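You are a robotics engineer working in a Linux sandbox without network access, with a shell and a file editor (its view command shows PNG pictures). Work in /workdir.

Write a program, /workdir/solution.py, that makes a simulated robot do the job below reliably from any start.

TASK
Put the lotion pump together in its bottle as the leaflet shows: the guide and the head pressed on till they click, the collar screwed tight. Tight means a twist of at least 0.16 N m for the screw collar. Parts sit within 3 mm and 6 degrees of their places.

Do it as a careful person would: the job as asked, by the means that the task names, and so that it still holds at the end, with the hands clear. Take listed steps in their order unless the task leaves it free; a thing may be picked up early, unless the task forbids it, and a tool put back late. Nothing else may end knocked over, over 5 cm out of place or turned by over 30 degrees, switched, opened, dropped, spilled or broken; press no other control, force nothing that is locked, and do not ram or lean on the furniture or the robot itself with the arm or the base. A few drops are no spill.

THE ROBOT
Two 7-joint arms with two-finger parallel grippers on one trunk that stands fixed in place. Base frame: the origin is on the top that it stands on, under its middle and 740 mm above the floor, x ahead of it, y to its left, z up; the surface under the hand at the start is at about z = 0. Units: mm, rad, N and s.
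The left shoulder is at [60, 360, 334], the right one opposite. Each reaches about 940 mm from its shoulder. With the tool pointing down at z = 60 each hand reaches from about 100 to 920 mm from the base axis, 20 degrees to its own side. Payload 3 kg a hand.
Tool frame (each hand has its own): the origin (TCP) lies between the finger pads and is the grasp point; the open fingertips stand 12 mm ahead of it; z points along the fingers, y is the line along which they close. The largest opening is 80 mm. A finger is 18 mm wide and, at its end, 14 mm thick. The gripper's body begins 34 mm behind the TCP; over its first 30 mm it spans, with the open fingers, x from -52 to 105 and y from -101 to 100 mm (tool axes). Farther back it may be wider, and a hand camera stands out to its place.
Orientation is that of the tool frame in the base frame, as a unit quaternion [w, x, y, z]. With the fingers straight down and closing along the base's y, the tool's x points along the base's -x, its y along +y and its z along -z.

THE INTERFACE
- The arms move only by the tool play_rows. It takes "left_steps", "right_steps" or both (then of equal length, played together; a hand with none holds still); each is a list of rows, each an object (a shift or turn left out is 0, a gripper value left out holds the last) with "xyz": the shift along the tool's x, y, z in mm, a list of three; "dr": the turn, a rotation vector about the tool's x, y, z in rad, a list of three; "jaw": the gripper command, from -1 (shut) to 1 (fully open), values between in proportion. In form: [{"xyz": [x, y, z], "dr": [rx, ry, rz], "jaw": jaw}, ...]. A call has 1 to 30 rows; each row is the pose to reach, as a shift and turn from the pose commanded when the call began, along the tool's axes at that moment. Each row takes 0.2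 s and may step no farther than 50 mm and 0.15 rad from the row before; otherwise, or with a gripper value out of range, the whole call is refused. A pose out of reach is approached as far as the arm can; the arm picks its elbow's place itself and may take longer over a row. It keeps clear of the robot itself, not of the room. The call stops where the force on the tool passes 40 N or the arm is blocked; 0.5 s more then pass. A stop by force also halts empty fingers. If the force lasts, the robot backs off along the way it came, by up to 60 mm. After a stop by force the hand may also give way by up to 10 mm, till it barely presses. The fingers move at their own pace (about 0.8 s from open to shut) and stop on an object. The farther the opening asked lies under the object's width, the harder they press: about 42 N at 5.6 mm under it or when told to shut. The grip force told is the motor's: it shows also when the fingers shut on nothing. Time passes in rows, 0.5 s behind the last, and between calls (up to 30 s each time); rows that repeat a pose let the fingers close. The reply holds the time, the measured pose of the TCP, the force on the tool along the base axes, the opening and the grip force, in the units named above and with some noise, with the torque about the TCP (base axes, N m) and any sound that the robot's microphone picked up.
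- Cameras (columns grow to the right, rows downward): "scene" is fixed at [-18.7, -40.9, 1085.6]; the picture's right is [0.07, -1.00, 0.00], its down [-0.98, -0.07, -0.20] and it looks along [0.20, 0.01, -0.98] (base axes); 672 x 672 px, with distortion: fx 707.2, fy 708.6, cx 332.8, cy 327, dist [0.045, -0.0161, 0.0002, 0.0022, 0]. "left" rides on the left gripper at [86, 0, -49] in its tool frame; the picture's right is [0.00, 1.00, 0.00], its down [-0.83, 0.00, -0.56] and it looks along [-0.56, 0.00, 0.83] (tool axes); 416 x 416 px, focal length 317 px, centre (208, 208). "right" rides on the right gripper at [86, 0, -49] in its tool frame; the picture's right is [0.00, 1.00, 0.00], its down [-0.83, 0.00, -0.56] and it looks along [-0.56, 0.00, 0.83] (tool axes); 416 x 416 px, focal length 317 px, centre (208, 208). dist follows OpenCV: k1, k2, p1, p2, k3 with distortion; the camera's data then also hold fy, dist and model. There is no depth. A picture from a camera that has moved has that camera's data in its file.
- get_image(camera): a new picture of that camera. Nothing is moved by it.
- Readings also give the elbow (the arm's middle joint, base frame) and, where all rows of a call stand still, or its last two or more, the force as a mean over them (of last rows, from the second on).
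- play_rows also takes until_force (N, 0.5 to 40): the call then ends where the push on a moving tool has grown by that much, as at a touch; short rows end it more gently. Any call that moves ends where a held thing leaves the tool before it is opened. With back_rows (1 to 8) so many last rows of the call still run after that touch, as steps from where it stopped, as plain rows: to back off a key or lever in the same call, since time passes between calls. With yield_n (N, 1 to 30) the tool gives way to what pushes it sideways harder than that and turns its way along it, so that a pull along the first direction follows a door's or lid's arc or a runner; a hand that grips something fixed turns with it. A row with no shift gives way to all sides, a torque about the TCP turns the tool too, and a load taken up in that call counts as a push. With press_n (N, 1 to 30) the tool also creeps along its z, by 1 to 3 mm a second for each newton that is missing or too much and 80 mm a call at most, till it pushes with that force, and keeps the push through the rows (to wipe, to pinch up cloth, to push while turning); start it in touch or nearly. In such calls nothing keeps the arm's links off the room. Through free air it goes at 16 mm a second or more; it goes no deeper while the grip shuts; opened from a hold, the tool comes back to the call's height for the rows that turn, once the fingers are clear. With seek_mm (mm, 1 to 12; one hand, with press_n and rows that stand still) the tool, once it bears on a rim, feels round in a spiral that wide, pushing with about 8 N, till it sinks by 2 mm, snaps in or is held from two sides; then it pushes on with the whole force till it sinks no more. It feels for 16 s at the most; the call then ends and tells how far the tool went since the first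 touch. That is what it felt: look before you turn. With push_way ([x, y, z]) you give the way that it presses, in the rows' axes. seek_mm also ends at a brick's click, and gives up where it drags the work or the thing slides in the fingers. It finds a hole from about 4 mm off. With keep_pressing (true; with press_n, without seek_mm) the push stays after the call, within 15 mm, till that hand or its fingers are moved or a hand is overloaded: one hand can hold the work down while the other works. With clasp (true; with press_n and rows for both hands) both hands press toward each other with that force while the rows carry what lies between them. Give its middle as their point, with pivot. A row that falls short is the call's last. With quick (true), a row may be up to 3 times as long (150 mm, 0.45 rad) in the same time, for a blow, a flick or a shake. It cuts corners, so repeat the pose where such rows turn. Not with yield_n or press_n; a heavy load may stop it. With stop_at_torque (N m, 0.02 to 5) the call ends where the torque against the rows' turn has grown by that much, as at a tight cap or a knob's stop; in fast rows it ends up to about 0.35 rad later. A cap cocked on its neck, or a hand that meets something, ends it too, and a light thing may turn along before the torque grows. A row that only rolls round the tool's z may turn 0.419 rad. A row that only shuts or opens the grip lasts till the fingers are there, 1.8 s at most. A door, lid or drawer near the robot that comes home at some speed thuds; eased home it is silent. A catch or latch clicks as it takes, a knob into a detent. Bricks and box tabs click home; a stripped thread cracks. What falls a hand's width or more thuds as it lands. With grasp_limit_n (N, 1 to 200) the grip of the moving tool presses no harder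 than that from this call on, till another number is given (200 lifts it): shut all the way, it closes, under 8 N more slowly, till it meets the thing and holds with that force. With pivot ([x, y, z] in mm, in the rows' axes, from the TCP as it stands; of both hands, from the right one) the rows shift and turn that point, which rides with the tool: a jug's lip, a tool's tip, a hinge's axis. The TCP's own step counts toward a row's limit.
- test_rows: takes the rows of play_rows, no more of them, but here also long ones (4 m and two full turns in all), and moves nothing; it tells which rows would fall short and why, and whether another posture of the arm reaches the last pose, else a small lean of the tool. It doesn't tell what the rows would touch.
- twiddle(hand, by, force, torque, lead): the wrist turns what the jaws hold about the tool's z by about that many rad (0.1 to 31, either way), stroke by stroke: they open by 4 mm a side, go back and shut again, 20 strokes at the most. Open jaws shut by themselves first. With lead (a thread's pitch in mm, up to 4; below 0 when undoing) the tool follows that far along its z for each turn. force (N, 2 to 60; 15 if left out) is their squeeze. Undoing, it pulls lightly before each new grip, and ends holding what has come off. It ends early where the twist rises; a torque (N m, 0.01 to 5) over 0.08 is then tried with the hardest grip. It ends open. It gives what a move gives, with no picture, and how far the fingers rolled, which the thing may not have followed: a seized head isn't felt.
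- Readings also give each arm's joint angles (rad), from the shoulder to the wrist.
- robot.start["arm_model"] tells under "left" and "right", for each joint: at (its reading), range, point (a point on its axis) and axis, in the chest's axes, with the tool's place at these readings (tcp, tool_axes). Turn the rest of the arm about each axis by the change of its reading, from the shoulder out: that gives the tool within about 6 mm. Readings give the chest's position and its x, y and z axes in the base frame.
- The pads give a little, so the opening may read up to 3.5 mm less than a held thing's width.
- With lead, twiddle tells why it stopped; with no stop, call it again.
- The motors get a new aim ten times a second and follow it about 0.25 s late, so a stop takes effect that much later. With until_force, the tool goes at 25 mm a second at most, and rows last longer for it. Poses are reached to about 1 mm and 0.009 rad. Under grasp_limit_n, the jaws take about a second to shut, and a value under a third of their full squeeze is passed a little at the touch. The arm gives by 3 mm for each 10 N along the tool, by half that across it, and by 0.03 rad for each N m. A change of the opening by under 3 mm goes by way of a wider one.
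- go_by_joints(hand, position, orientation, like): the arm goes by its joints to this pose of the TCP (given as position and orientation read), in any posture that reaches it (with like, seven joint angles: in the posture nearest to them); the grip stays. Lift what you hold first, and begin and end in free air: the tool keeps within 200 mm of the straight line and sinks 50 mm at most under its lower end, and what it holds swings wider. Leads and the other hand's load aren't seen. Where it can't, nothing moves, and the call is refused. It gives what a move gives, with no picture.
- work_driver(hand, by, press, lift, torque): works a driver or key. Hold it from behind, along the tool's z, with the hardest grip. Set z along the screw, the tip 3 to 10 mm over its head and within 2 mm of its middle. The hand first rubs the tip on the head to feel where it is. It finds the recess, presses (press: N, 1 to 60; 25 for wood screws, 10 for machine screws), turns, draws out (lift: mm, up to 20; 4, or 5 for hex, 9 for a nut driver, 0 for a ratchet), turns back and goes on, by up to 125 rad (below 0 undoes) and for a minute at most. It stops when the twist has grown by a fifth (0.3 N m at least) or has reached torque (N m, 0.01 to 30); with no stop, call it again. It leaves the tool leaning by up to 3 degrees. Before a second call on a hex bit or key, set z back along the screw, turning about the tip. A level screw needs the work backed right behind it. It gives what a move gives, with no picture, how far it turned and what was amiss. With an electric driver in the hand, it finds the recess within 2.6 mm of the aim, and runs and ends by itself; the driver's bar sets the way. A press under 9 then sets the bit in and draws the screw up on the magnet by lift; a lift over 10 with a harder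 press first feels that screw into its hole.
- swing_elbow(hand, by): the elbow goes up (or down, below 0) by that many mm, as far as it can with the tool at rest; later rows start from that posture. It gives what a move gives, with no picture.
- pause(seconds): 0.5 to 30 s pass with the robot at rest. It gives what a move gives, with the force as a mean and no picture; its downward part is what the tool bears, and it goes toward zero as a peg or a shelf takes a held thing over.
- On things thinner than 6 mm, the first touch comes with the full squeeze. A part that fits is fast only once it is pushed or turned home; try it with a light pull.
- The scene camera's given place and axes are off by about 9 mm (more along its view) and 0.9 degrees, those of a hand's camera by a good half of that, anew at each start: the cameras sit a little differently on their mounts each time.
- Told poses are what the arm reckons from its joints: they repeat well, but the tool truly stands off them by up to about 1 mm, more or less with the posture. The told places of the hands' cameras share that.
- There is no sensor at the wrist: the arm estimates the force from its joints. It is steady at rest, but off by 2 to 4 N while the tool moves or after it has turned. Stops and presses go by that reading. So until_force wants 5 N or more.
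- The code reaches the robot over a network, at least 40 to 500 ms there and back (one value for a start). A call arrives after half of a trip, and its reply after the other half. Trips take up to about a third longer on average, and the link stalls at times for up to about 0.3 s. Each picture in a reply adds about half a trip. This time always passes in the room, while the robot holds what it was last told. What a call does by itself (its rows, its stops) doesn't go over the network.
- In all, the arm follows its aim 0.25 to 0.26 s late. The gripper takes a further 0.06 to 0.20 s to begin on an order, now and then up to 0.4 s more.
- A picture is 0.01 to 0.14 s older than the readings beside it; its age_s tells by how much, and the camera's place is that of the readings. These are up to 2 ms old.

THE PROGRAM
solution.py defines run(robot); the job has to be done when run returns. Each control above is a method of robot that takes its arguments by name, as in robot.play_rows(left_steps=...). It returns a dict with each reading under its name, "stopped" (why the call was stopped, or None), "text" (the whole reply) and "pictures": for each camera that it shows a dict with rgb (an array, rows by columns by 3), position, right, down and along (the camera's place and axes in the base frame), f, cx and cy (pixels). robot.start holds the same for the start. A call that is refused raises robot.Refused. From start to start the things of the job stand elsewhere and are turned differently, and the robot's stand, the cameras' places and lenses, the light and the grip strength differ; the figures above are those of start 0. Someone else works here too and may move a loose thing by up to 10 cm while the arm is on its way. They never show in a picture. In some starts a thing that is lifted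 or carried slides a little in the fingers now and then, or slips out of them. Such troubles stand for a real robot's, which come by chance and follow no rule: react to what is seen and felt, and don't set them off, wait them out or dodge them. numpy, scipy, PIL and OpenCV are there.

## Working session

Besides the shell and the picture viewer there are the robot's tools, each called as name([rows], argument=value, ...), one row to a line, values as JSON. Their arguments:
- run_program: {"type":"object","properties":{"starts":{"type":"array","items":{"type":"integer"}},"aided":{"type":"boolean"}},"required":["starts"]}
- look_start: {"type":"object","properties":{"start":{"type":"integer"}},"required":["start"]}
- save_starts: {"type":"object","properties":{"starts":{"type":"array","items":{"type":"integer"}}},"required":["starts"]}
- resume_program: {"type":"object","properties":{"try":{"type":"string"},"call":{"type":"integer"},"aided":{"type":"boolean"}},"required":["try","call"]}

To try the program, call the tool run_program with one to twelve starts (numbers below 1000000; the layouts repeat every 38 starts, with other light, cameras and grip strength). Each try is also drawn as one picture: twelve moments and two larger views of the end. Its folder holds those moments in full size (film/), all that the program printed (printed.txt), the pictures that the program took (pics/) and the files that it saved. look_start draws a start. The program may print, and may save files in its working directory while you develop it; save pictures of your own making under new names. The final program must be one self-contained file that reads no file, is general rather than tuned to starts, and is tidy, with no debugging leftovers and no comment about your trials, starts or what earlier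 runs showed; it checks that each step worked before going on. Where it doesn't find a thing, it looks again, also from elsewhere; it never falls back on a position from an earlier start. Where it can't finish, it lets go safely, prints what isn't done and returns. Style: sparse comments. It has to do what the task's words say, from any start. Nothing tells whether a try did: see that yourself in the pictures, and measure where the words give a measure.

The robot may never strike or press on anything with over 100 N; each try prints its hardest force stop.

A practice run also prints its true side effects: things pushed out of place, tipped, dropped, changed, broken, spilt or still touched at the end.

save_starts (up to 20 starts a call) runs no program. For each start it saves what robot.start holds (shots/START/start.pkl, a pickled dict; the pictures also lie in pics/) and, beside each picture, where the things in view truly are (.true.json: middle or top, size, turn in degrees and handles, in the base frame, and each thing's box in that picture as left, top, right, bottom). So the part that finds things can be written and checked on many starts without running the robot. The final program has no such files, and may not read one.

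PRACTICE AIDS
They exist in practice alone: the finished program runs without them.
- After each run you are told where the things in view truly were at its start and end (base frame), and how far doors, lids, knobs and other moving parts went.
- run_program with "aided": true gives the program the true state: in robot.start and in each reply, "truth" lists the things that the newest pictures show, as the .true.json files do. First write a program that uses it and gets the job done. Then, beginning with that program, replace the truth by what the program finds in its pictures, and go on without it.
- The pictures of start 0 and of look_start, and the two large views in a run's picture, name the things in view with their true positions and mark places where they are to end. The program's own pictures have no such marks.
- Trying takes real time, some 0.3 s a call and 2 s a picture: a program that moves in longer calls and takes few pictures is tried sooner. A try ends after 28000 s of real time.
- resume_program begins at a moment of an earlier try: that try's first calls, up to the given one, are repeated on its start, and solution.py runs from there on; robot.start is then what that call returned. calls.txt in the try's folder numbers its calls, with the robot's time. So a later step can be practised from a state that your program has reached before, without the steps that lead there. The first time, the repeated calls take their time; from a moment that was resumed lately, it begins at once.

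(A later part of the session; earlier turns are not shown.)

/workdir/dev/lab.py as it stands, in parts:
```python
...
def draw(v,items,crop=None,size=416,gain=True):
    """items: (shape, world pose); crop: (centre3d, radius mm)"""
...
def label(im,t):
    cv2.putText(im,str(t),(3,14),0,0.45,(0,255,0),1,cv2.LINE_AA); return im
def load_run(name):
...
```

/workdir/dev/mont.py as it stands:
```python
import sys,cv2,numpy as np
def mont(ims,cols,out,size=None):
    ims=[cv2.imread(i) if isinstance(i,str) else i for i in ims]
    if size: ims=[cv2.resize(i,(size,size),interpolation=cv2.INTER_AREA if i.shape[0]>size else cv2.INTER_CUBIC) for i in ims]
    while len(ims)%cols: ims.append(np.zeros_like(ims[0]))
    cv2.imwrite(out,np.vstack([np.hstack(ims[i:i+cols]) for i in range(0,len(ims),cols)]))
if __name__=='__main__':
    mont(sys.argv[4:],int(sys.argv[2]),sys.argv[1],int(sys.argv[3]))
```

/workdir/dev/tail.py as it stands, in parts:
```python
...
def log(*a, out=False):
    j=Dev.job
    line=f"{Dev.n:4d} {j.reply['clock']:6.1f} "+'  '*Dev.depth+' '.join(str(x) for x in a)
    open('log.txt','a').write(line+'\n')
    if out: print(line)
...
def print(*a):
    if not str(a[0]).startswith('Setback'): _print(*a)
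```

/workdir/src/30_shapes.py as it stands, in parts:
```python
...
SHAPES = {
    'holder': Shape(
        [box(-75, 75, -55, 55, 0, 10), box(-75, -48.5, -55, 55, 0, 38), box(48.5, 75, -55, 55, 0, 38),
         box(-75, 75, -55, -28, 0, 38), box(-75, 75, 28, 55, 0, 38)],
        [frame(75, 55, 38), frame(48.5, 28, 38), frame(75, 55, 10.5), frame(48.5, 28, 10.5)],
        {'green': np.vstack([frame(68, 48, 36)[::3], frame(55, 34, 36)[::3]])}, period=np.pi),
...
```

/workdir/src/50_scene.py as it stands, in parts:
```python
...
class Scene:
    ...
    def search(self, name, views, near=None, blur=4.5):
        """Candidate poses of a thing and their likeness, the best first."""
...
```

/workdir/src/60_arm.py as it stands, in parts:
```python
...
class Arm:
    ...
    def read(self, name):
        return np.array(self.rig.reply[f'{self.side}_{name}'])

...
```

View /tmp/a.png

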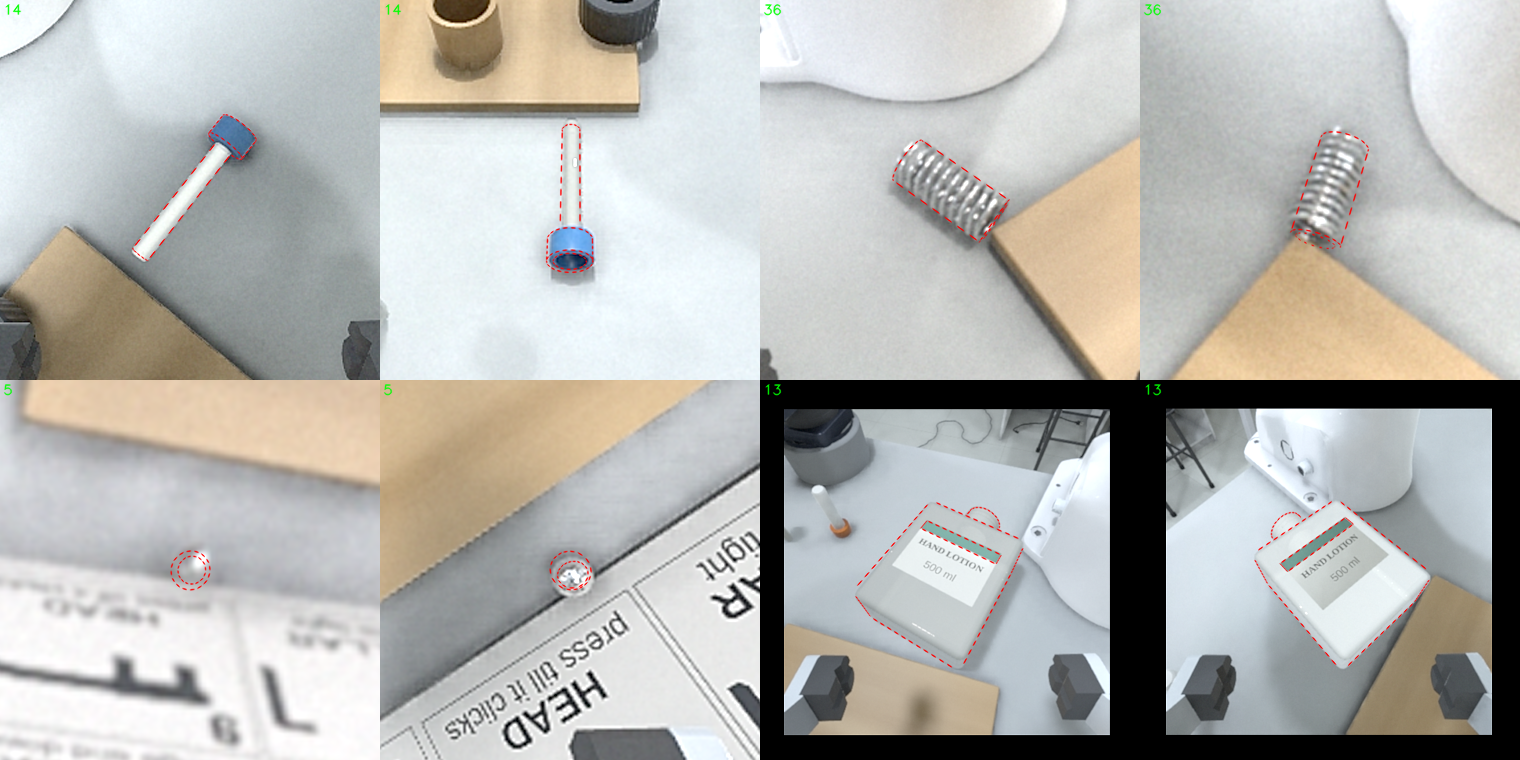

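run_program(starts=[6,9,10,16,23,30,1,27,31,26,19,25], aided=true)

```text
start 6: the program ran to its end; ended at 938 s after 591 calls; force stops 0; side effects: none; picture: runs/038_start6/film.png
truly, at the start (base frame, mm): bottle holder middle [223.0, -112.0, 19.0], turned -91.0 degrees; oblong lotion bottle middle [407.0, -120.0, 27.0], turned 175.0 degrees; pump barrel middle [406.0, 248.0, 43.0], turned 29.0 degrees; dip tube middle [196.0, 139.0, 47.0], turned -137.0 degrees; steel valve ball middle [392.0, -330.0, 15.0], turned 135.0 degrees; pump spring middle [116.0, -244.0, 20.0], turned -54.0 degrees; pump plunger middle [490.0, -116.0, 31.0], turned 115.0 degrees; stem guide middle [337.0, -151.0, 12.0], turned 157.0 degrees; screw collar middle [127.0, 156.0, 11.0], turned -94.0 degrees; pump head middle [230.0, -426.0, 12.0], turned 75.0 degrees; lotion pump leaflet middle [551.0, -372.0, 133.0], turned -84.0 degrees; small pump parts board middle [295.0, -320.0, 11.0], turned -90.0 degrees; large pump parts board middle [305.0, 90.0, 20.0], turned -90.0 degrees
truly, at the end (base frame, mm): bottle holder middle [223.0, -112.0, 19.0], turned -92.0 degrees; oblong lotion bottle middle [223.0, -111.0, 77.0], turned 88.0 degrees; pump barrel middle [223.0, -111.0, 117.0], turned -2.0 degrees; dip tube middle [223.0, -111.0, 56.0], turned -95.0 degrees; pump plunger middle [223.0, -112.0, 165.0], turned 114.0 degrees; stem guide middle [223.0, -111.0, 161.0], turned 111.0 degrees; screw collar middle [223.0, -111.0, 139.0], turned -70.0 degrees; pump head middle [222.0, -133.0, 196.0], turned -91.0 degrees
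 127  229.9   TROUBLE fetch there is no way to take the bottle
 426  669.3     TROUBLE pick the collar is no longer where it was seen
The pump is assembled.
 591  937.6 END head 1241s real 159 pics

start 9: the program ran to its end; ended at 775 s after 446 calls; force stops 0; side effects: none; picture: runs/038_start9/film.png
truly, at the start (base frame, mm): bottle holder middle [255.0, -21.0, 19.0], turned -86.0 degrees; oblong lotion bottle middle [432.0, 35.0, 27.0], turned -168.0 degrees; pump barrel middle [223.0, 184.0, 52.0], turned -166.0 degrees; dip tube middle [404.0, 309.0, 47.0], turned 48.0 degrees; steel valve ball middle [181.0, -210.0, 6.0], turned -158.0 degrees; pump spring middle [272.0, -227.0, 29.0], turned 46.0 degrees; pump plunger middle [391.0, -301.0, 40.0], turned 14.0 degrees; stem guide middle [319.0, -290.0, 18.0], turned 131.0 degrees; screw collar middle [79.0, 198.0, 11.0], turned 27.0 degrees; pump head middle [376.0, -34.0, 12.0], turned 121.0 degrees; lotion pump leaflet middle [544.0, -262.0, 133.0], turned -91.0 degrees; large pump parts board middle [315.0, 207.0, 20.0], turned -79.0 degrees; small pump parts board middle [295.0, -220.0, 11.0], turned -90.0 degrees
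truly, at the end (base frame, mm): bottle holder middle [255.0, -21.0, 19.0], turned -86.0 degrees; oblong lotion bottle middle [256.0, -21.0, 77.0], turned 94.0 degrees; pump barrel middle [256.0, -21.0, 117.0], turned -147.0 degrees; dip tube middle [256.0, -22.0, 56.0], turned 7.0 degrees; pump plunger middle [256.0, -21.0, 165.0], turned 67.0 degrees; stem guide middle [256.0, -21.0, 161.0], turned 156.0 degrees; screw collar middle [256.0, -21.0, 139.0], turned 72.0 degrees; pump head middle [255.0, 0.0, 196.0], turned 93.0 degrees
The pump is assembled.
 446  775.0 END head 1083s real 100 pics

start 10: the program ran to its end; ended at 662 s after 393 calls; force stops 0; side effects: none; picture: runs/038_start10/film.png
truly, at the start (base frame, mm): bottle holder middle [158.0, 29.0, 19.0], turned 178.0 degrees; oblong lotion bottle middle [386.0, 101.0, 67.0], turned -9.0 degrees; pump barrel middle [491.0, 264.0, 43.0], turned -44.0 degrees; dip tube middle [431.0, 206.0, 38.0], turned -54.0 degrees; steel valve ball middle [315.0, -213.0, 15.0], turned 160.0 degrees; pump spring middle [292.0, -278.0, 20.0], turned -68.0 degrees; pump plunger middle [245.0, -171.0, 40.0], turned 170.0 degrees; stem guide middle [360.0, -162.0, 13.0], turned 88.0 degrees; screw collar middle [304.0, 333.0, 20.0], turned 56.0 degrees; pump head middle [341.0, -49.0, 12.0], turned -62.0 degrees; lotion pump leaflet middle [500.0, -219.0, 133.0], turned -87.0 degrees; large pump parts board middle [238.0, 261.0, 20.0], turned -88.0 degrees
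truly, at the end (base frame, mm): bottle holder middle [158.0, 29.0, 19.0], turned 178.0 degrees; oblong lotion bottle middle [158.0, 29.0, 77.0], turned -2.0 degrees; pump barrel middle [159.0, 28.0, 117.0], turned 49.0 degrees; dip tube middle [159.0, 28.0, 56.0], turned -71.0 degrees; pump plunger middle [159.0, 28.0, 165.0], turned 112.0 degrees; stem guide middle [159.0, 28.0, 161.0], turned -77.0 degrees; screw collar middle [158.0, 29.0, 139.0], turned -6.0 degrees; pump head middle [180.0, 26.0, 196.0], turned -4.0 degrees
The pump is assembled.
 392  661.5 END head 1021s real 95 pics

start 16: the program ran to its end; ended at 912 s after 519 calls; force stops 0; side effects: none; picture: runs/038_start16/film.png
truly, at the start (base frame, mm): bottle holder middle [263.0, 0.0, 19.0], turned -89.0 degrees; oblong lotion bottle middle [498.0, 49.0, 67.0], turned 116.0 degrees; pump barrel middle [368.0, 223.0, 52.0], turned -56.0 degrees; dip tube middle [410.0, -26.0, 38.0], turned 13.0 degrees; steel valve ball middle [371.0, -211.0, 15.0], turned 92.0 degrees; pump spring middle [353.0, -90.0, 9.0], turned -178.0 degrees; screw collar middle [316.0, 340.0, 11.0], turned 14.0 degrees; pump head middle [375.0, -303.0, 12.0], turned 157.0 degrees; lotion pump leaflet middle [554.0, -298.0, 133.0], turned -94.0 degrees; large pump parts board middle [305.0, 190.0, 20.0], turned -90.0 degrees
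truly, at the end (base frame, mm): bottle holder middle [263.0, 0.0, 19.0], turned -89.0 degrees; oblong lotion bottle middle [263.0, 0.0, 77.0], turned 90.0 degrees; pump barrel middle [263.0, -1.0, 117.0], turned -113.0 degrees; dip tube middle [263.0, -2.0, 56.0], turned 8.0 degrees; pump plunger middle [263.0, -2.0, 165.0], turned -9.0 degrees; stem guide middle [263.0, -1.0, 161.0], turned -52.0 degrees; screw collar middle [263.0, 0.0, 139.0], turned -67.0 degrees; pump head middle [263.0, -22.0, 196.0], turned -89.0 degrees
The pump is assembled.
 519  911.6 END head 1448s real 100 pics

start 23: the program ran to its end; ended at 658 s after 413 calls; force stops 0; side effects: none; picture: runs/038_start23/film.png
truly, at the start (base frame, mm): bottle holder middle [224.0, -48.0, 19.0], turned 6.0 degrees; oblong lotion bottle middle [446.0, 203.0, 72.0], turned -144.0 degrees; pump barrel middle [327.0, 12.0, 16.0], turned -165.0 degrees; dip tube middle [316.0, 424.0, 38.0], turned 65.0 degrees; steel valve ball middle [282.0, -195.0, 15.0], turned 25.0 degrees; pump spring middle [310.0, -150.0, 29.0], turned -31.0 degrees; pump plunger middle [416.0, -68.0, 31.0], turned -66.0 degrees; stem guide middle [109.0, -182.0, 9.0], turned 61.0 degrees; screw collar middle [568.0, 150.0, 11.0], turned -87.0 degrees; pump head middle [598.0, 67.0, 12.0], turned 17.0 degrees; lotion pump leaflet middle [565.0, -290.0, 133.0], turned -95.0 degrees; large pump parts board middle [296.0, 167.0, 20.0], turned -87.0 degrees
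truly, at the end (base frame, mm): bottle holder middle [224.0, -48.0, 19.0], turned 6.0 degrees; oblong lotion bottle middle [224.0, -49.0, 77.0], turned -174.0 degrees; pump barrel middle [223.0, -48.0, 117.0], turned -141.0 degrees; dip tube middle [223.0, -48.0, 56.0], turned -21.0 degrees; pump plunger middle [223.0, -48.0, 165.0], turned -62.0 degrees; stem guide middle [223.0, -48.0, 161.0], turned 37.0 degrees; screw collar middle [224.0, -49.0, 139.0], turned 166.0 degrees; pump head middle [244.0, -46.0, 196.0], turned 6.0 degrees
The pump is assembled.
 412  658.2 END head 991s real 95 pics

start 30: the program ran to its end; ended at 685 s after 474 calls; force stops 0; side effects: none; picture: runs/038_start30/film.png
truly, at the start (base frame, mm): bottle holder middle [315.0, 58.0, 19.0], turned -90.0 degrees; oblong lotion bottle middle [238.0, 460.0, 27.0], turned -153.0 degrees; pump barrel middle [258.0, 182.0, 43.0], turned -159.0 degrees; dip tube middle [354.0, 225.0, 12.0], turned 138.0 degrees; steel valve ball middle [316.0, -260.0, 6.0], turned -28.0 degrees; pump spring middle [142.0, 67.0, 20.0], turned 55.0 degrees; pump plunger middle [222.0, 76.0, 31.0], turned -143.0 degrees; stem guide middle [105.0, -176.0, 9.0], turned 27.0 degrees; screw collar middle [551.0, 329.0, 16.0], turned -54.0 degrees; pump head middle [224.0, -144.0, 21.0], turned 121.0 degrees; lotion pump leaflet middle [541.0, -171.0, 133.0], turned -83.0 degrees; large pump parts board middle [395.0, 344.0, 20.0], turned -128.0 degrees
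truly, at the end (base frame, mm): bottle holder middle [315.0, 58.0, 19.0], turned -90.0 degrees; oblong lotion bottle middle [315.0, 57.0, 77.0], turned 89.0 degrees; pump barrel middle [315.0, 57.0, 117.0], turned -172.0 degrees; dip tube middle [315.0, 57.0, 56.0], turned 98.0 degrees; pump plunger middle [314.0, 57.0, 165.0], turned -160.0 degrees; stem guide middle [315.0, 57.0, 161.0], turned -58.0 degrees; screw collar middle [315.0, 57.0, 139.0], turned 172.0 degrees; pump head middle [314.0, 77.0, 196.0], turned 90.0 degrees
The pump is assembled.
 474  684.8 END head 1100s real 100 pics

start 1: the program ran to its end; ended at 1062 s after 562 calls; force stops 0; side effects: none; picture: runs/038_start1/film.png
truly, at the start (base frame, mm): bottle holder middle [260.0, -20.0, 19.0], turned -90.0 degrees; oblong lotion bottle middle [517.0, 231.0, 27.0], turned -73.0 degrees; pump barrel middle [136.0, -40.0, 43.0], turned 75.0 degrees; dip tube middle [230.0, 199.0, 47.0], turned -74.0 degrees; steel valve ball middle [161.0, -221.0, 6.0], turned -165.0 degrees; pump spring middle [468.0, 2.0, 20.0], turned 20.0 degrees; stem guide middle [209.0, -234.0, 18.0], turned -141.0 degrees; screw collar middle [170.0, 198.0, 17.0], turned -158.0 degrees; pump head middle [309.0, -138.0, 21.0], turned 170.0 degrees; lotion pump leaflet middle [552.0, -301.0, 133.0], turned -102.0 degrees; large pump parts board middle [293.0, 196.0, 20.0], turned -99.0 degrees
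truly, at the end (base frame, mm): bottle holder middle [260.0, -20.0, 19.0], turned -90.0 degrees; pump barrel middle [136.0, -40.0, 43.0], turned 75.0 degrees; dip tube middle [230.0, 199.0, 47.0], turned -74.0 degrees; steel valve ball middle [161.0, -221.0, 6.0], turned -165.0 degrees; pump spring middle [468.0, 2.0, 20.0], turned 20.0 degrees; pump plunger middle [129.0, -117.0, 31.0], turned -46.0 degrees; stem guide middle [209.0, -234.0, 18.0], turned -141.0 degrees; screw collar middle [170.0, 198.0, 17.0], turned -158.0 degrees; pump head middle [309.0, -138.0, 21.0], turned 170.0 degrees
  82  164.5     TROUBLE hover the bottle slipped out of the fingers
 125  252.7     TROUBLE pick the bottle is no longer where it was seen
 194  374.9     TROUBLE pick the bottle is no longer where it was seen
 255  487.9     TROUBLE pick the bottle is no longer where it was seen
 320  608.2     TROUBLE pick the bottle is no longer where it was seen
 385  727.0     TROUBLE pick the bottle is no longer where it was seen
 461  866.7     TROUBLE pick the bottle is no longer where it was seen
 559 1054.0   TROUBLE verify the bottle is not in its place
Not done: fitting the bottle, fitting the barrel, fitting the tube, fitting the ball, fitting the spring, fitting the plunger, fitting the guide, fitting the collar, tightening the collar, fitting the head.
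 562 1061.8 END holder 1105s real 215 pics

start 27: the program ran to its end; ended at 855 s after 538 calls; force stops 0; side effects: none; picture: runs/038_start27/film.png
truly, at the start (base frame, mm): bottle holder middle [179.0, 31.0, 19.0], turned -22.0 degrees; oblong lotion bottle middle [244.0, 443.0, 27.0], turned 162.0 degrees; pump barrel middle [285.0, 174.0, 52.0], turned -151.0 degrees; dip tube middle [30.0, 206.0, 38.0], turned 154.0 degrees; pump spring middle [227.0, -168.0, 29.0], turned -18.0 degrees; pump plunger middle [286.0, -285.0, 31.0], turned -21.0 degrees; stem guide middle [287.0, -194.0, 18.0], turned -9.0 degrees; screw collar middle [450.0, 209.0, 11.0], turned -161.0 degrees; pump head middle [63.0, -218.0, 12.0], turned -63.0 degrees; lotion pump leaflet middle [478.0, -238.0, 133.0], turned -88.0 degrees; small pump parts board middle [245.0, -170.0, 11.0], turned -90.0 degrees; large pump parts board middle [257.0, 250.0, 20.0], turned -89.0 degrees
truly, at the end (base frame, mm): bottle holder middle [179.0, 31.0, 19.0], turned -22.0 degrees; oblong lotion bottle middle [178.0, 32.0, 77.0], turned -22.0 degrees; pump barrel middle [179.0, 32.0, 117.0], turned -148.0 degrees; dip tube middle [180.0, 32.0, 56.0], turned 176.0 degrees; pump plunger middle [179.0, 32.0, 165.0], turned 88.0 degrees; stem guide middle [179.0, 32.0, 161.0], turned 44.0 degrees; screw collar middle [178.0, 32.0, 139.0], turned 137.0 degrees; pump head middle [198.0, 25.0, 197.0], turned -21.0 degrees
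The pump is assembled.
 537  854.7 END head 1288s real 106 pics

start 31: the program ran to its end; ended at 659 s after 428 calls; force stops 0; side effects: none; picture: runs/038_start31/film.png
truly, at the start (base frame, mm): bottle holder middle [191.0, 85.0, 19.0], turned 70.0 degrees; oblong lotion bottle middle [505.0, 348.0, 27.0], turned -47.0 degrees; pump barrel middle [340.0, 471.0, 43.0], turned 110.0 degrees; dip tube middle [392.0, 164.0, 38.0], turned -82.0 degrees; pump spring middle [397.0, -64.0, 29.0], turned -115.0 degrees; pump plunger middle [153.0, -79.0, 8.0], turned -95.0 degrees; stem guide middle [501.0, 155.0, 9.0], turned -44.0 degrees; screw collar middle [212.0, 326.0, 20.0], turned 140.0 degrees; pump head middle [291.0, -251.0, 12.0], turned -4.0 degrees; lotion pump leaflet middle [562.0, -171.0, 133.0], turned -92.0 degrees; large pump parts board middle [305.0, 290.0, 20.0], turned -90.0 degrees
truly, at the end (base frame, mm): bottle holder middle [191.0, 85.0, 19.0], turned 70.0 degrees; oblong lotion bottle middle [191.0, 85.0, 77.0], turned -110.0 degrees; pump barrel middle [190.0, 85.0, 117.0], turned 62.0 degrees; dip tube middle [190.0, 85.0, 56.0], turned -80.0 degrees; pump plunger middle [190.0, 85.0, 165.0], turned -70.0 degrees; stem guide middle [190.0, 85.0, 161.0], turned 26.0 degrees; screw collar middle [191.0, 85.0, 139.0], turned 135.0 degrees; pump head middle [183.0, 66.0, 197.0], turned -110.0 degrees
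The pump is assembled.
 427  659.3 END head 946s real 100 pics

start 26: the program ran to its end; ended at 752 s after 474 calls; force stops 0; side effects: none; picture: runs/038_start26/film.png
truly, at the start (base frame, mm): bottle holder middle [154.0, 33.0, 19.0], turned -84.0 degrees; oblong lotion bottle middle [181.0, 189.0, 76.0], turned 169.0 degrees; pump barrel middle [590.0, 205.0, 43.0], turned -17.0 degrees; dip tube middle [571.0, 96.0, 38.0], turned -34.0 degrees; steel valve ball middle [431.0, 36.0, 6.0], turned 121.0 degrees; pump spring middle [396.0, -49.0, 20.0], turned 72.0 degrees; pump plunger middle [480.0, 205.0, 31.0], turned 142.0 degrees; stem guide middle [143.0, -117.0, 13.0], turned 89.0 degrees; screw collar middle [306.0, 150.0, 18.0], turned -94.0 degrees; pump head middle [275.0, 15.0, 12.0], turned 53.0 degrees; lotion pump leaflet middle [550.0, -252.0, 133.0], turned -88.0 degrees; large pump parts board middle [285.0, 254.0, 20.0], turned -95.0 degrees
truly, at the end (base frame, mm): bottle holder middle [154.0, 33.0, 19.0], turned -84.0 degrees; oblong lotion bottle middle [154.0, 33.0, 77.0], turned -85.0 degrees; pump barrel middle [154.0, 32.0, 117.0], turned 6.0 degrees; stem guide middle [154.0, 32.0, 161.0], turned 33.0 degrees; screw collar middle [154.0, 33.0, 139.0], turned -168.0 degrees; pump head middle [152.0, 53.0, 195.0], turned 94.0 degrees
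 213  339.2     TROUBLE pick the plunger slipped out of the fingers
The pump is assembled.
 474  751.9 END head 1132s real 113 pics

start 19: the program ran to its end; ended at 681 s after 400 calls; force stops 0; side effects: none; picture: runs/038_start19/film.png
truly, at the start (base frame, mm): bottle holder middle [284.0, -114.0, 19.0], turned -172.0 degrees; oblong lotion bottle middle [511.0, 128.0, 67.0], turned 105.0 degrees; pump barrel middle [440.0, -38.0, 43.0], turned -81.0 degrees; dip tube middle [355.0, 83.0, 47.0], turned 172.0 degrees; pump spring middle [518.0, -136.0, 20.0], turned 159.0 degrees; pump plunger middle [27.0, -148.0, 31.0], turned -98.0 degrees; stem guide middle [349.0, -502.0, 9.0], turned -167.0 degrees; screw collar middle [354.0, 170.0, 20.0], turned 69.0 degrees; pump head middle [326.0, -263.0, 21.0], turned 8.0 degrees; lotion pump leaflet middle [568.0, -394.0, 133.0], turned -81.0 degrees; small pump parts board middle [295.0, -324.0, 11.0], turned -94.0 degrees; large pump parts board middle [289.0, 103.0, 20.0], turned -96.0 degrees
truly, at the end (base frame, mm): bottle holder middle [284.0, -114.0, 19.0], turned -172.0 degrees; oblong lotion bottle middle [284.0, -113.0, 77.0], turned 7.0 degrees; pump barrel middle [284.0, -113.0, 117.0], turned -92.0 degrees; dip tube middle [284.0, -113.0, 56.0], turned 152.0 degrees; pump plunger middle [284.0, -112.0, 165.0], turned 14.0 degrees; stem guide middle [284.0, -113.0, 161.0], turned -121.0 degrees; screw collar middle [284.0, -113.0, 139.0], turned -27.0 degrees; pump head middle [305.0, -110.0, 196.0], turned 8.0 degrees
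The pump is assembled.
 400  681.2 END head 985s real 95 pics

start 25: the program ran to its end; ended at 730 s after 419 calls; force stops 0; side effects: none; picture: runs/038_start25/film.png
truly, at the start (base frame, mm): bottle holder middle [165.0, 172.0, 19.0], turned 179.0 degrees; pump barrel middle [461.0, 384.0, 43.0], turned 139.0 degrees; dip tube middle [472.0, 281.0, 38.0], turned 156.0 degrees; steel valve ball middle [443.0, 203.0, 6.0], turned -162.0 degrees; pump spring middle [124.0, 64.0, 20.0], turned -115.0 degrees; pump plunger middle [201.0, -152.0, 31.0], turned 83.0 degrees; stem guide middle [427.0, -69.0, 9.0], turned -119.0 degrees; screw collar middle [356.0, 307.0, 20.0], turned -17.0 degrees; pump head middle [365.0, 98.0, 12.0], turned 83.0 degrees; lotion pump leaflet middle [560.0, -87.0, 133.0], turned -89.0 degrees; large pump parts board middle [294.0, 395.0, 20.0], turned -91.0 degrees; small pump parts board middle [295.0, -20.0, 11.0], turned -90.0 degrees
truly, at the end (base frame, mm): bottle holder middle [165.0, 172.0, 19.0], turned 179.0 degrees; oblong lotion bottle middle [165.0, 172.0, 77.0], turned -2.0 degrees; pump barrel middle [164.0, 173.0, 117.0], turned 33.0 degrees; stem guide middle [164.0, 173.0, 161.0], turned 15.0 degrees; screw collar middle [165.0, 172.0, 139.0], turned -81.0 degrees; pump head middle [185.0, 172.0, 196.0], turned -1.0 degrees
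 375  661.7     TROUBLE pick the fingers did not close on the head
The pump is assembled.
 419  729.4 END head 1058s real 99 pics
```

```bash
cd /workdir; sed -n '/fetch bottle/,$p' runs/038_start1/log.txt | cut -c1-190 | grep -v "look v" | head -75
```

```text
  40   62.1 fetch bottle
  40   62.1   locate bottle
  40   62.1     inspect bottle T[455.  212.6  28.4]tilt90.7
  41   91.1       . go_by_joints r [505.  211.5 153.6] dq 0.017 o 79.8  
  43   94.1       . go_by_joints r [494.9 240.5 153.5] dq 0.003 o 79.8  
  44   94.1     = inspect -> [0.51,T[455.  212.7  27.5]tilt90.0]
  44   94.1   = locate -> True
  44   94.1       bottle err[-2.3 -2.   0.5] z[0.0, 54.0] age0
  44   94.1   pick bottle Hold(1.6,left,w35,at[  0.    2.  125.3],z[-0.0, -0.98, -0.2])
  45   98.0     . go_by_joints r [495.6 239.8 192.8] dq 0.005 o 79.8  
  46  100.9     . go_by_joints r [ 640.  -227.7  474.7] dq 0.039 o 79.8  
  47  103.2     . go_by_joints r [ 407.1 -589.6  487.6] dq 0.039 o 79.8  
  48  105.3     . l 1 jaw  [407.1 590.  488. ] F [-1.2 -1.1  2.2] M [0.19, -0.14, 0.22] o 46.1   
  49  109.3     . go_by_joints l [441.4 216.3 286. ] dq 0.01 o 46.1  
  50  111.5     . go_by_joints l [583.9 251.8  78.9] dq 0.02 o 46.1  
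  52  111.5     test every row is in reach
  53  114.8     . l 3  {'until_force': 10} [576.3 249.4  35.6] F [ 1.3  1.1 -1. ] M [-0.17, 0.21, 0.04] o 46.1   
  55  116.5     . l 2   [572.7 248.7  30. ] F [ 1.2  0.5 -0.1] M [-0.07, 0.12, 0.03] o 46.1   
  56  118.3     . l 1 jaw  [572.7 248.6  29.4] F [ 1.2  0.3 -0.4] M [-0.13, 0.1, -0.02] o 34.6   
  57  119.5     . l 2   [572.5 248.8  37.8] F [-0.1  0.2 -3.2] M [-0.11, 0.11, -0.2] o 34.6   
  58  120.8     . l 3   [580.7 251.4  77.5] F [ 0.3  1.3 -1.3] M [-0.24, -0.01, -0.14] o 34.6   
  58  120.8   set_down left arr(36, 4, 4)
  58  120.8     hover left arr(37, 4, 4) 45 arr(37,)
  59  126.2       . go_by_joints l [422.3 459.  259.8] dq 0.014 o 34.6  
  60  127.5       . go_by_joints l [422.4 459.2 169.9] dq 0.014 o 34.6  
  60  127.5     = hover -> 23
  62  129.3     . l 2   [421.3 459.4 138.9] F [-0.3  1.7  0.8] M [0.13, 0.05, 0.37] o 34.6   
  63  131.9     . l 8  {'until_force': 6} [421.6 459.3 126. ] F [-0.2 -1.2  0.9] M [-0.06, 0.03, -0.08] o 34.6 STOP row 8 (left hand) F as was asked; the co  
  63  131.9     let_go left
  64  133.6       . l 1 jaw  [421.6 459.3 126. ] F [-0.1 -0.7  0.4] M [-0.09, -0.02, -0.05] o 45.4   
  65  135.4       . l 5   [420.7 459.8 216.1] F [-0.3  0.  -1.1] M [0.02, 0.16, -0.26] o 45.4   
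  65  135.4   locate bottle
  65  135.4     inspect bottle T[420.2 460.2   1. ]tilt0.2
  66  137.0       . go_by_joints l [483.  414.1 169.7] dq 0.003 o 45.4  
  68  140.4       . go_by_joints l [331.9 553.8 399.7] dq 0.005 o 45.4  
  69  143.7       . go_by_joints l [479.2 541.3 147.7] dq 0.004 o 45.4  
  70  143.7     = inspect -> [0.52,T[420.  460.8  -0. ]tilt0.0]
  70  143.7   = locate -> True
  70  143.7       bottle err[-0.  -0.2 -0. ] z[0.0, 134.0] age0
  70  143.7   pick bottle Hold(0.8,left,w35,at[  0.    0.  126.7],z[0.37, 0.1, -0.92])
  71  149.1     . l 1 jaw  [479.1 541.4 147.9] F [-1.   0.8  3.3] M [-0.07, -0.36, 0.25] o 45.4   
  72  151.5     . go_by_joints l [425.3 479.3 173.3] dq 0.013 o 45.4  
  74  151.5     test every row is in reach
  75  154.8     . l 3  {'until_force': 10} [420.5 462.7 131.6] F [0.3 1.3 1.4] M [-0.21, -0.1, 0.1] o 45.4   
  77  156.5     . l 2   [419.8 460.7 126.9] F [1.2 1.2 1.3] M [-0.19, 0.01, 0.1] o 45.4   
  78  157.9     . l 1 jaw  [419.8 460.9 126.9] F [1.  0.7 1.4] M [-0.13, -0.02, 0.04] o 33.8   
  79  159.0     . l 2   [419.6 460.7 134.7] F [ 0.2  0.3 -0.4] M [-0.16, -0.12, -0.19] o 33.8   
  80  160.4     . l 3   [423.5 475.5 172.5] F [0.  0.4 0.4] M [-0.27, -0.1, -0.23] o 33.8   
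  80  160.4 = fetch -> left
  80  160.4 insert left
  80  160.4   hover left arr(24, 4, 4) 46.00 arr(24,)
  82  164.5     . l 1 jaw  [314.3  21.7 215. ] F [ 2.5 -0.9 -3.4] M [0.25, 0.31, -0.09] o 20.0   
  82  164.5     TROUBLE hover the bottle slipped out of the fingers
  82  164.5 recover
  83  166.3   . l 5   [314.5  22.4 304.9] F [ 3.2 -1.1 -4. ] M [0.3, 0.4, -0.23] o 20.0   
  83  166.3 fetch bottle
  83  166.3   locate bottle
  83  166.3     survey
  84  168.4       . go_by_joints l [466.8 273.2 457. ] dq 0.026 o 20.0  
  85  170.7       . go_by_joints l [407.6 589.6 487.6] dq 0.03 o 20.0  
  86  172.7       . go_by_joints l [356.2 551.9 380.6] dq 0.017 o 20.0  
  88  176.6       . go_by_joints l [498.2 399.7 383.3] dq 0.214 o 20.0  
  90  179.2       . go_by_joints l [540.  108.4 388.7] dq 0.045 o 20.0  
  92  182.2       . go_by_joints l [346.8 304.  361.2] dq 0.003 o 20.0  
  94  186.2       . go_by_joints l [303.    3.5 343.4] dq 0.179 o 20.0  
  96  188.9       . go_by_joints l [139.7 110.2 345.9] dq 0.096 o 20.0  
  98  191.6       . go_by_joints l [209.   54.4 322. ] dq 0.006 o 20.0  
 100  194.1       . go_by_joints l [426.3 253.8 407.2] dq 0.018 o 20.0  
 101  196.8       . go_by_joints l [407.5 588.5 487.4] dq 0.03 o 20.0  
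 102  198.7       . go_by_joints r [ 355.8 -551.9  380.3] dq 0.009 o 79.8  
 104  202.6       . go_by_joints r [ 498.3 -399.5  382.8] dq 0.122 o 79.8  
 106  206.2       . go_by_joints r [ 540.  -109.1  389.5] dq 0.045 o 79.8  
 108  209.2       . go_by_joints r [ 346.8 -304.7  361.8] dq 0.003 o 79.8  
 110  213.1       . go_by_joints r [302.4  -3.7 343.4] dq 0.169 o 79.8  
 112  215.9       . go_by_joints r [ 139.7 -110.8  346.1] dq 0.095 o 79.8  
```

View /workdir/runs/038_start1/film.png

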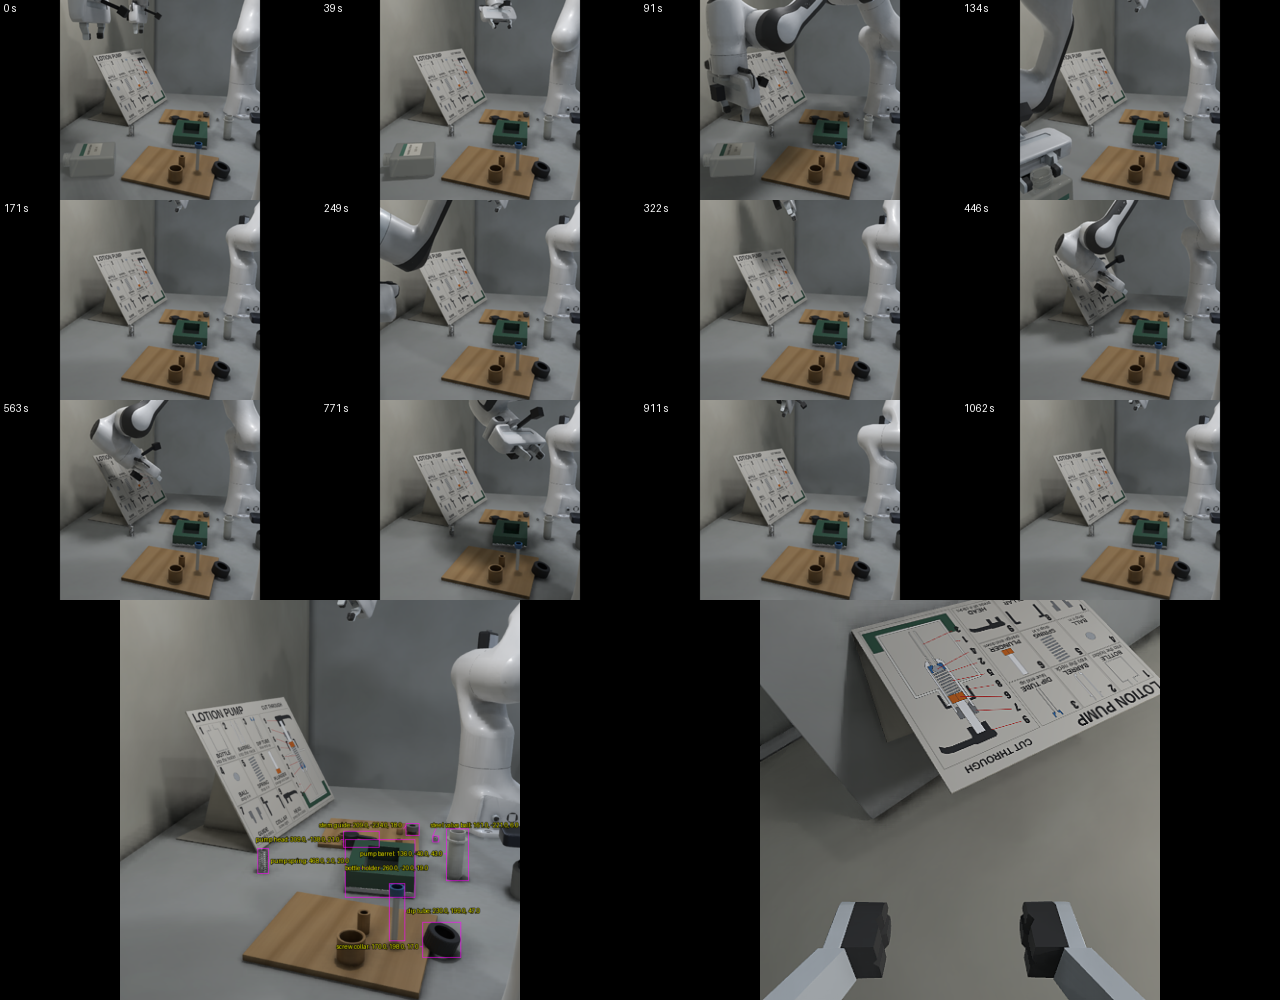

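```bash
cd /workdir; sed -n '/^ 112 /,$p' runs/038_start1/log.txt | cut -c1-150 | grep  "bottle" | head -24; cat > /tmp/v.py <<'E'
exec(open('/workdir/dev/lab.py').read())
V=load_run('038_1'); ims=[]
for k,x in enumerate(V.raw[:50]):
    t=[t for t in x['truth'] or [] if 'lotion bottle' in t['name']]
    if t and x['n']>82:
        print(k,x['n'],t[0]['centre'],t[0]['size'],t[0]['yaw']); v=V[k]; ims.append(label(draw(v,[(SHAPES['bottle'],v.where['bottle'])] if 'bottle' in v.where else [],size=330),k))
mont(ims[:10],5,'/tmp/a.png')
E
python3 /tmp/v.py
```

```text
 115  218.6         bottle T[523.1 500.2  12.1]tilt13.7 bottle err[-7.7 -8.6 25.2] z[0.0, 95.0] age0
 115  218.6     inspect bottle T[523.1 500.2  12.1]tilt13.7
 121  244.1       bottle err[-5.9 -8.9 24.2] z[0.0, 95.0] age0
 121  244.1   pick bottle Hold(0.7,left,w35,at[  0.    0.  126.7],z[-0.37, 0.1, -0.92])
 125  252.7     TROUBLE pick the bottle is no longer where it was seen
 126  255.0 fetch bottle
 126  255.0   locate bottle
 160  304.7         bottle T[589.3 449.3  44.9]tilt96.4 bottle err[  9.7 -33.7  -9.3] z[0.0, 95.0] age0
 160  304.7     inspect bottle T[589.3 449.3  44.9]tilt96.4
 170  336.1     inspect bottle T[506.1 482.2   4.4]tilt4.7
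 179  349.8     inspect bottle T[602.2 446.5  68.1]tilt105.9
 183  355.8     inspect bottle T[598.5 436.8  54.9]tilt103.2
 191  368.1       bottle err[-33.6 125.2  18.9] z[0.0, 95.0] age0
 191  368.1   pick bottle Hold(0.7,left,w35,at[  0.    0.  126.7],z[-0.27, -0.27, -0.92])
 194  374.9     TROUBLE pick the bottle is no longer where it was seen
 195  377.2 fetch bottle
 195  377.2   locate bottle
 229  428.4         bottle T[ 268.7 -179.5   43.8]tilt90.3 bottle err[-202.5 -700.1   -4.5] z[0.0, 95.0] age0
 229  428.4     inspect bottle T[ 268.7 -179.5   43.8]tilt90.3
 233  449.0     inspect bottle T[ 320.9 -240.2   36.8]tilt88.4
 242  462.4     inspect bottle T[177.6 166.8   8.1]tilt8.6
 247  471.5     inspect bottle T[179.1 157.1  12.4]tilt4.3
 252  478.5       bottle err[-244.5 -575.6   22. ] z[0.0, 95.0] age0
 252  478.5   pick bottle Hold(0.6,right,w35,at[  0.    0.  126.7],z[-0.17, 0.1, -0.98])
25 87 [538.0, 520.0, 48.0] [95.0, 54.0, 134.0] -120.0
26 89 [538.0, 520.0, 48.0] [95.0, 54.0, 134.0] -120.0
27 91 [538.0, 520.0, 48.0] [95.0, 54.0, 134.0] -120.0
28 93 [538.0, 520.0, 48.0] [95.0, 54.0, 134.0] -120.0
29 95 [538.0, 520.0, 48.0] [95.0, 54.0, 134.0] -120.0
30 97 [538.0, 520.0, 48.0] [95.0, 54.0, 134.0] -120.0
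31 99 [538.0, 520.0, 48.0] [95.0, 54.0, 134.0] -120.0
32 103 [538.0, 520.0, 48.0] [95.0, 54.0, 134.0] -120.0
33 105 [538.0, 520.0, 48.0] [95.0, 54.0, 134.0] -120.0
34 107 [538.0, 520.0, 48.0] [95.0, 54.0, 134.0] -120.0
35 109 [538.0, 520.0, 48.0] [95.0, 54.0, 134.0] -120.0
36 111 [538.0, 520.0, 48.0] [95.0, 54.0, 134.0] -120.0
37 113 [538.0, 520.0, 48.0] [95.0, 54.0, 134.0] -120.0
38 115 [538.0, 520.0, 48.0] [95.0, 54.0, 134.0] -120.0
39 119 [538.0, 520.0, 48.0] [95.0, 54.0, 134.0] -120.0
40 121 [538.0, 520.0, 48.0] [95.0, 54.0, 134.0] -120.0
41 125 [538.0, 520.0, 48.0] [95.0, 54.0, 134.0] -120.0
42 129 [538.0, 520.0, 48.0] [95.0, 54.0, 134.0] -120.0
43 131 [538.0, 520.0, 48.0] [95.0, 54.0, 134.0] -120.0
44 133 [538.0, 520.0, 48.0] [95.0, 54.0, 134.0] -120.0
45 135 [538.0, 520.0, 48.0] [95.0, 54.0, 134.0] -120.0
46 137 [538.0, 520.0, 48.0] [95.0, 54.0, 134.0] -120.0
47 139 [538.0, 520.0, 48.0] [95.0, 54.0, 134.0] -120.0
48 141 [538.0, 520.0, 48.0] [95.0, 54.0, 134.0] -120.0
49 145 [538.0, 520.0, 48.0] [95.0, 54.0, 134.0] -120.0
```

View /tmp/a.png

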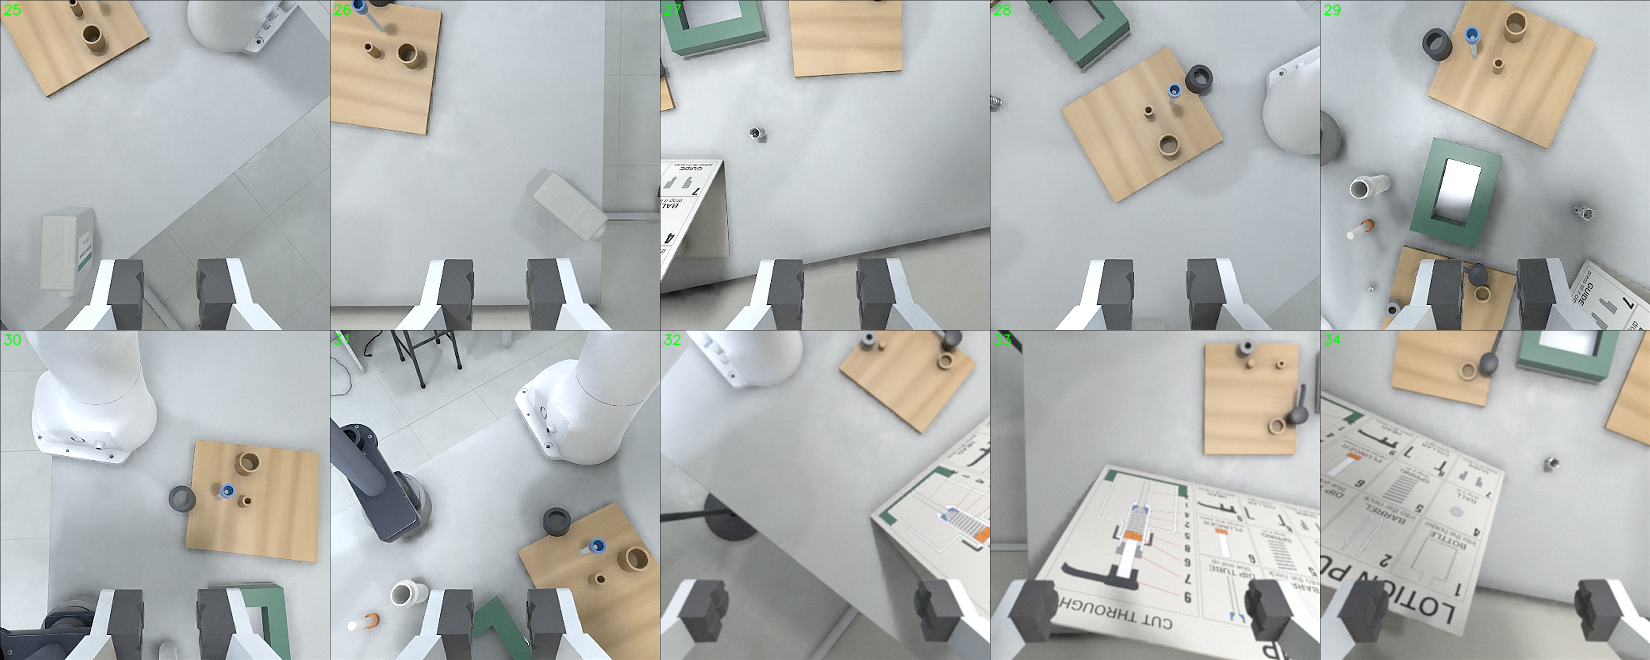

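```bash
cd /workdir; cat > dev/sum.py <<'E'
import sys,glob,re
for d in sorted(glob.glob(f'/workdir/runs/{sys.argv[1]}*'),key=lambda s:(s.split('_')[0],int(s.split('start')[1]))):
    out=[]; feed=False
    for l in open(d+'/log.txt'):
        w=l.split()
        if len(w)<3: continue
        if w[2]=='pick': out.append(f'{w[3][:3]}{re.search(r"Hold.([0-9.]+)",l)[1]}')
        elif w[2]=='set_down': out.append('DOWN')
        elif w[2] in('nudge','drag','sweep'): out.append(w[2].upper())
        elif w[2]=='survey' and int(w[0])>20: out.append('SURVEY')
        elif w[2]=='feed': feed=True; n=0
        elif w[2:4]==['=','feed']: 
            feed=False
            if n>1: out.append(f'h{n}'+'X'*('False' in l))
        elif w[2]=='TROUBLE': out.append(f'[{w[0]} '+' '.join(w[3:])[:45]+']')
        elif w[2]=='VER':
            s,o=[float(v) for v in w[4].strip('[]').split(',')]
            if s<1.2 or o>1.2: out.append(f'ver({s:.1f},{o:.1f})')
        elif w[2]=='TWIST': out.append(f'tw{w[-3].strip("[]")}/{w[-1]}')
        elif w[2]=='HEARD' and 'snap' not in l: out.append('!'+' '.join(w[3:]))
        elif w[2]=='REFUSED': out.append('ref')
        elif 'STOP' in l and feed: n+=1
        elif 'SHORT' in l: out.append('short')
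    print(d.split('runs/')[1].replace('start',''),' '.join(out))
E
python3 dev/sum.py 038 | cut -c1-330; grep -n "pick\|set_down\|= hover\|= inspect\|TROUB" runs/038_start6/log.txt | head -20 | cut -c1-150
```

```text
038_1 bot1.6 DOWN bot0.8 [82 hover the bottle slipped out of the fingers] SURVEY bot0.7 [125 pick the bottle is no longer where it was see] SURVEY bot0.7 [194 pick the bottle is no longer where it was see] SURVEY bot0.6 [255 pick the bottle is no longer where it was see] SURVEY bot0.7 [320 pick the bottle is no longer where it w
038_6 bot2.7 DOWN SURVEY [127 fetch there is no way to take the bottle] SURVEY bot0.7 bar0.9 tub1.6 bal2.0 spr3.6 h2 plu0.9 gui1.7 col1.2 [426 pick the collar is no longer where it was see] SURVEY col1.4 tw0.7/12.6 hea1.7
038_9 bot2.9 DOWN bot0.8 bar1.0 tub1.6 bal1.8 spr0.6 plu0.7 gui1.3 col1.3 tw0.04/1.6 tw0.07/3.4 tw0.52/12.4 hea1.1
038_10 bot0.7 bar1.0 tub1.6 bal1.9 spr0.8 plu0.8 gui2.6 ref col1.1 tw0.66/13.2 hea1.2
038_16 bot0.7 bar0.9 tub1.6 bal1.9 spr1.3 DOWN spr1.6 h4 plu1.0 gui1.3 col1.1 tw0.01/1.4 tw0.01/2.7 tw0.07/4.1 tw0.06/5.1 tw0.04/6.2 tw-0.1/7.7 tw-0.11/8.8 tw-0.09/9.7 tw-0.06/11.0 tw0.3/12.0 tw0.32/12.1 tw0.45/12.1 hea1.2
038_19 bot0.7 bar0.9 tub1.6 bal2.3 spr1.2 plu1.4 gui1.2 col1.3 tw0.72/12.9 hea1.1
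038_23 bot0.7 bar3.4 tub1.7 bal1.7 spr0.6 plu0.6 gui2.2 ref col1.2 tw0.15/12.9 tw0.5/13.0 hea1.2
038_25 bot1.2 bar1.2 tub1.7 bal1.9 spr1.0 plu0.9 gui1.3 col1.2 tw0.38/13.3 hea1.2 [375 pick the fingers did not close on the head] hea1.3
038_26 bot0.7 bar1.0 tub1.7 bal1.8 spr0.7 plu0.7 [213 pick the plunger slipped out of the fingers] SURVEY plu1.8 gui3.8 col0.9 tw0.01/1.8 tw-0.05/3.5 tw-0.04/8.9 tw0.04/10.3 tw-0.13/11.7 tw0.65/12.6 hea1.1
038_27 bot1.5 DOWN bot1.0 bar1.0 tub2.4 ref bal2.0 spr0.6 plu0.8 gui1.3 col1.0 tw0.04/3.5 tw0.07/8.9 tw0.01/10.4 tw0.37/12.8 hea2.3 h5X h9X h3
038_30 bot1.5 DOWN bot0.9 bar1.0 tub2.9 bal1.8 spr0.7 plu0.7 gui1.5 col1.2 tw0.09/4.7 tw0.07/7.4 tw0.12/9.8 tw0.05/11.0 tw0.04/12.2 tw0.21/12.7 tw0.45/12.8 hea1.1
038_31 bot1.5 DOWN ref bot1.0 bar1.0 tub1.6 bal1.8 spr0.6 plu1.9 gui1.3 col2.0 tw0.42/13.2 hea1.2
62:  44   85.4     = inspect -> [0.43,T[413.9 -55.7  26.6]tilt90.0]
65:  44   85.4   pick bottle Hold(2.7,left,w35,at[ -3.    5.2 133.3],z[0.46, -0.8, -0.38])
80:  58  106.8   set_down left arr(36, 4, 4)
85:  61  115.3     = hover -> 21
99:  71  128.6     = inspect -> [0.17,T[600.6 347.1   1.4]tilt0.0]
152: 108  196.0     = inspect -> [0.14,T[ 332.7 -298.4   36.9]tilt90.0]
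161: 115  208.9     = inspect -> [0.16,T[ 484.4 -293.9   75.4]tilt114.5]
168: 120  217.2     = inspect -> [0.08,T[ 276.4 -266.3   58.6]tilt85.8]
177: 127  229.9     = inspect -> [0.09,T[ 37.5 144.4  13. ]tilt9.6]
180: 127  229.9   TROUBLE fetch there is no way to take the bottle
200: 142  257.3     = inspect -> [0.26,T[ 563.4 -209.1   34.5]tilt79.4]
254: 180  322.9     = inspect -> [0.53,T[600.9 347.2   0.4]tilt0.0]
257: 180  322.9   pick bottle Hold(0.7,left,w35,at[  0.    0.  126.7],z[-0.1, -0.17, -0.98])
276: 195  349.9   = hover -> 0
311: 215  377.4     = inspect -> [0.59,T[406.4 247.9  -0.2]tilt0.0]
314: 215  377.4   pick barrel Hold(0.9,left,w26,at[ 0.   0.  88.3],z[-0.54, 0.14, -0.83])
331: 228  396.9   = hover -> 4
366: 248  427.2     = inspect -> [0.41,T[196.  138.4   8.8]tilt0.0]
369: 248  427.2   pick tube Hold(1.6,left,w20,at[ 0.   0.  83.9],z[-0.14, 0.54, -0.83])
385: 260  442.2   = hover -> 9
```

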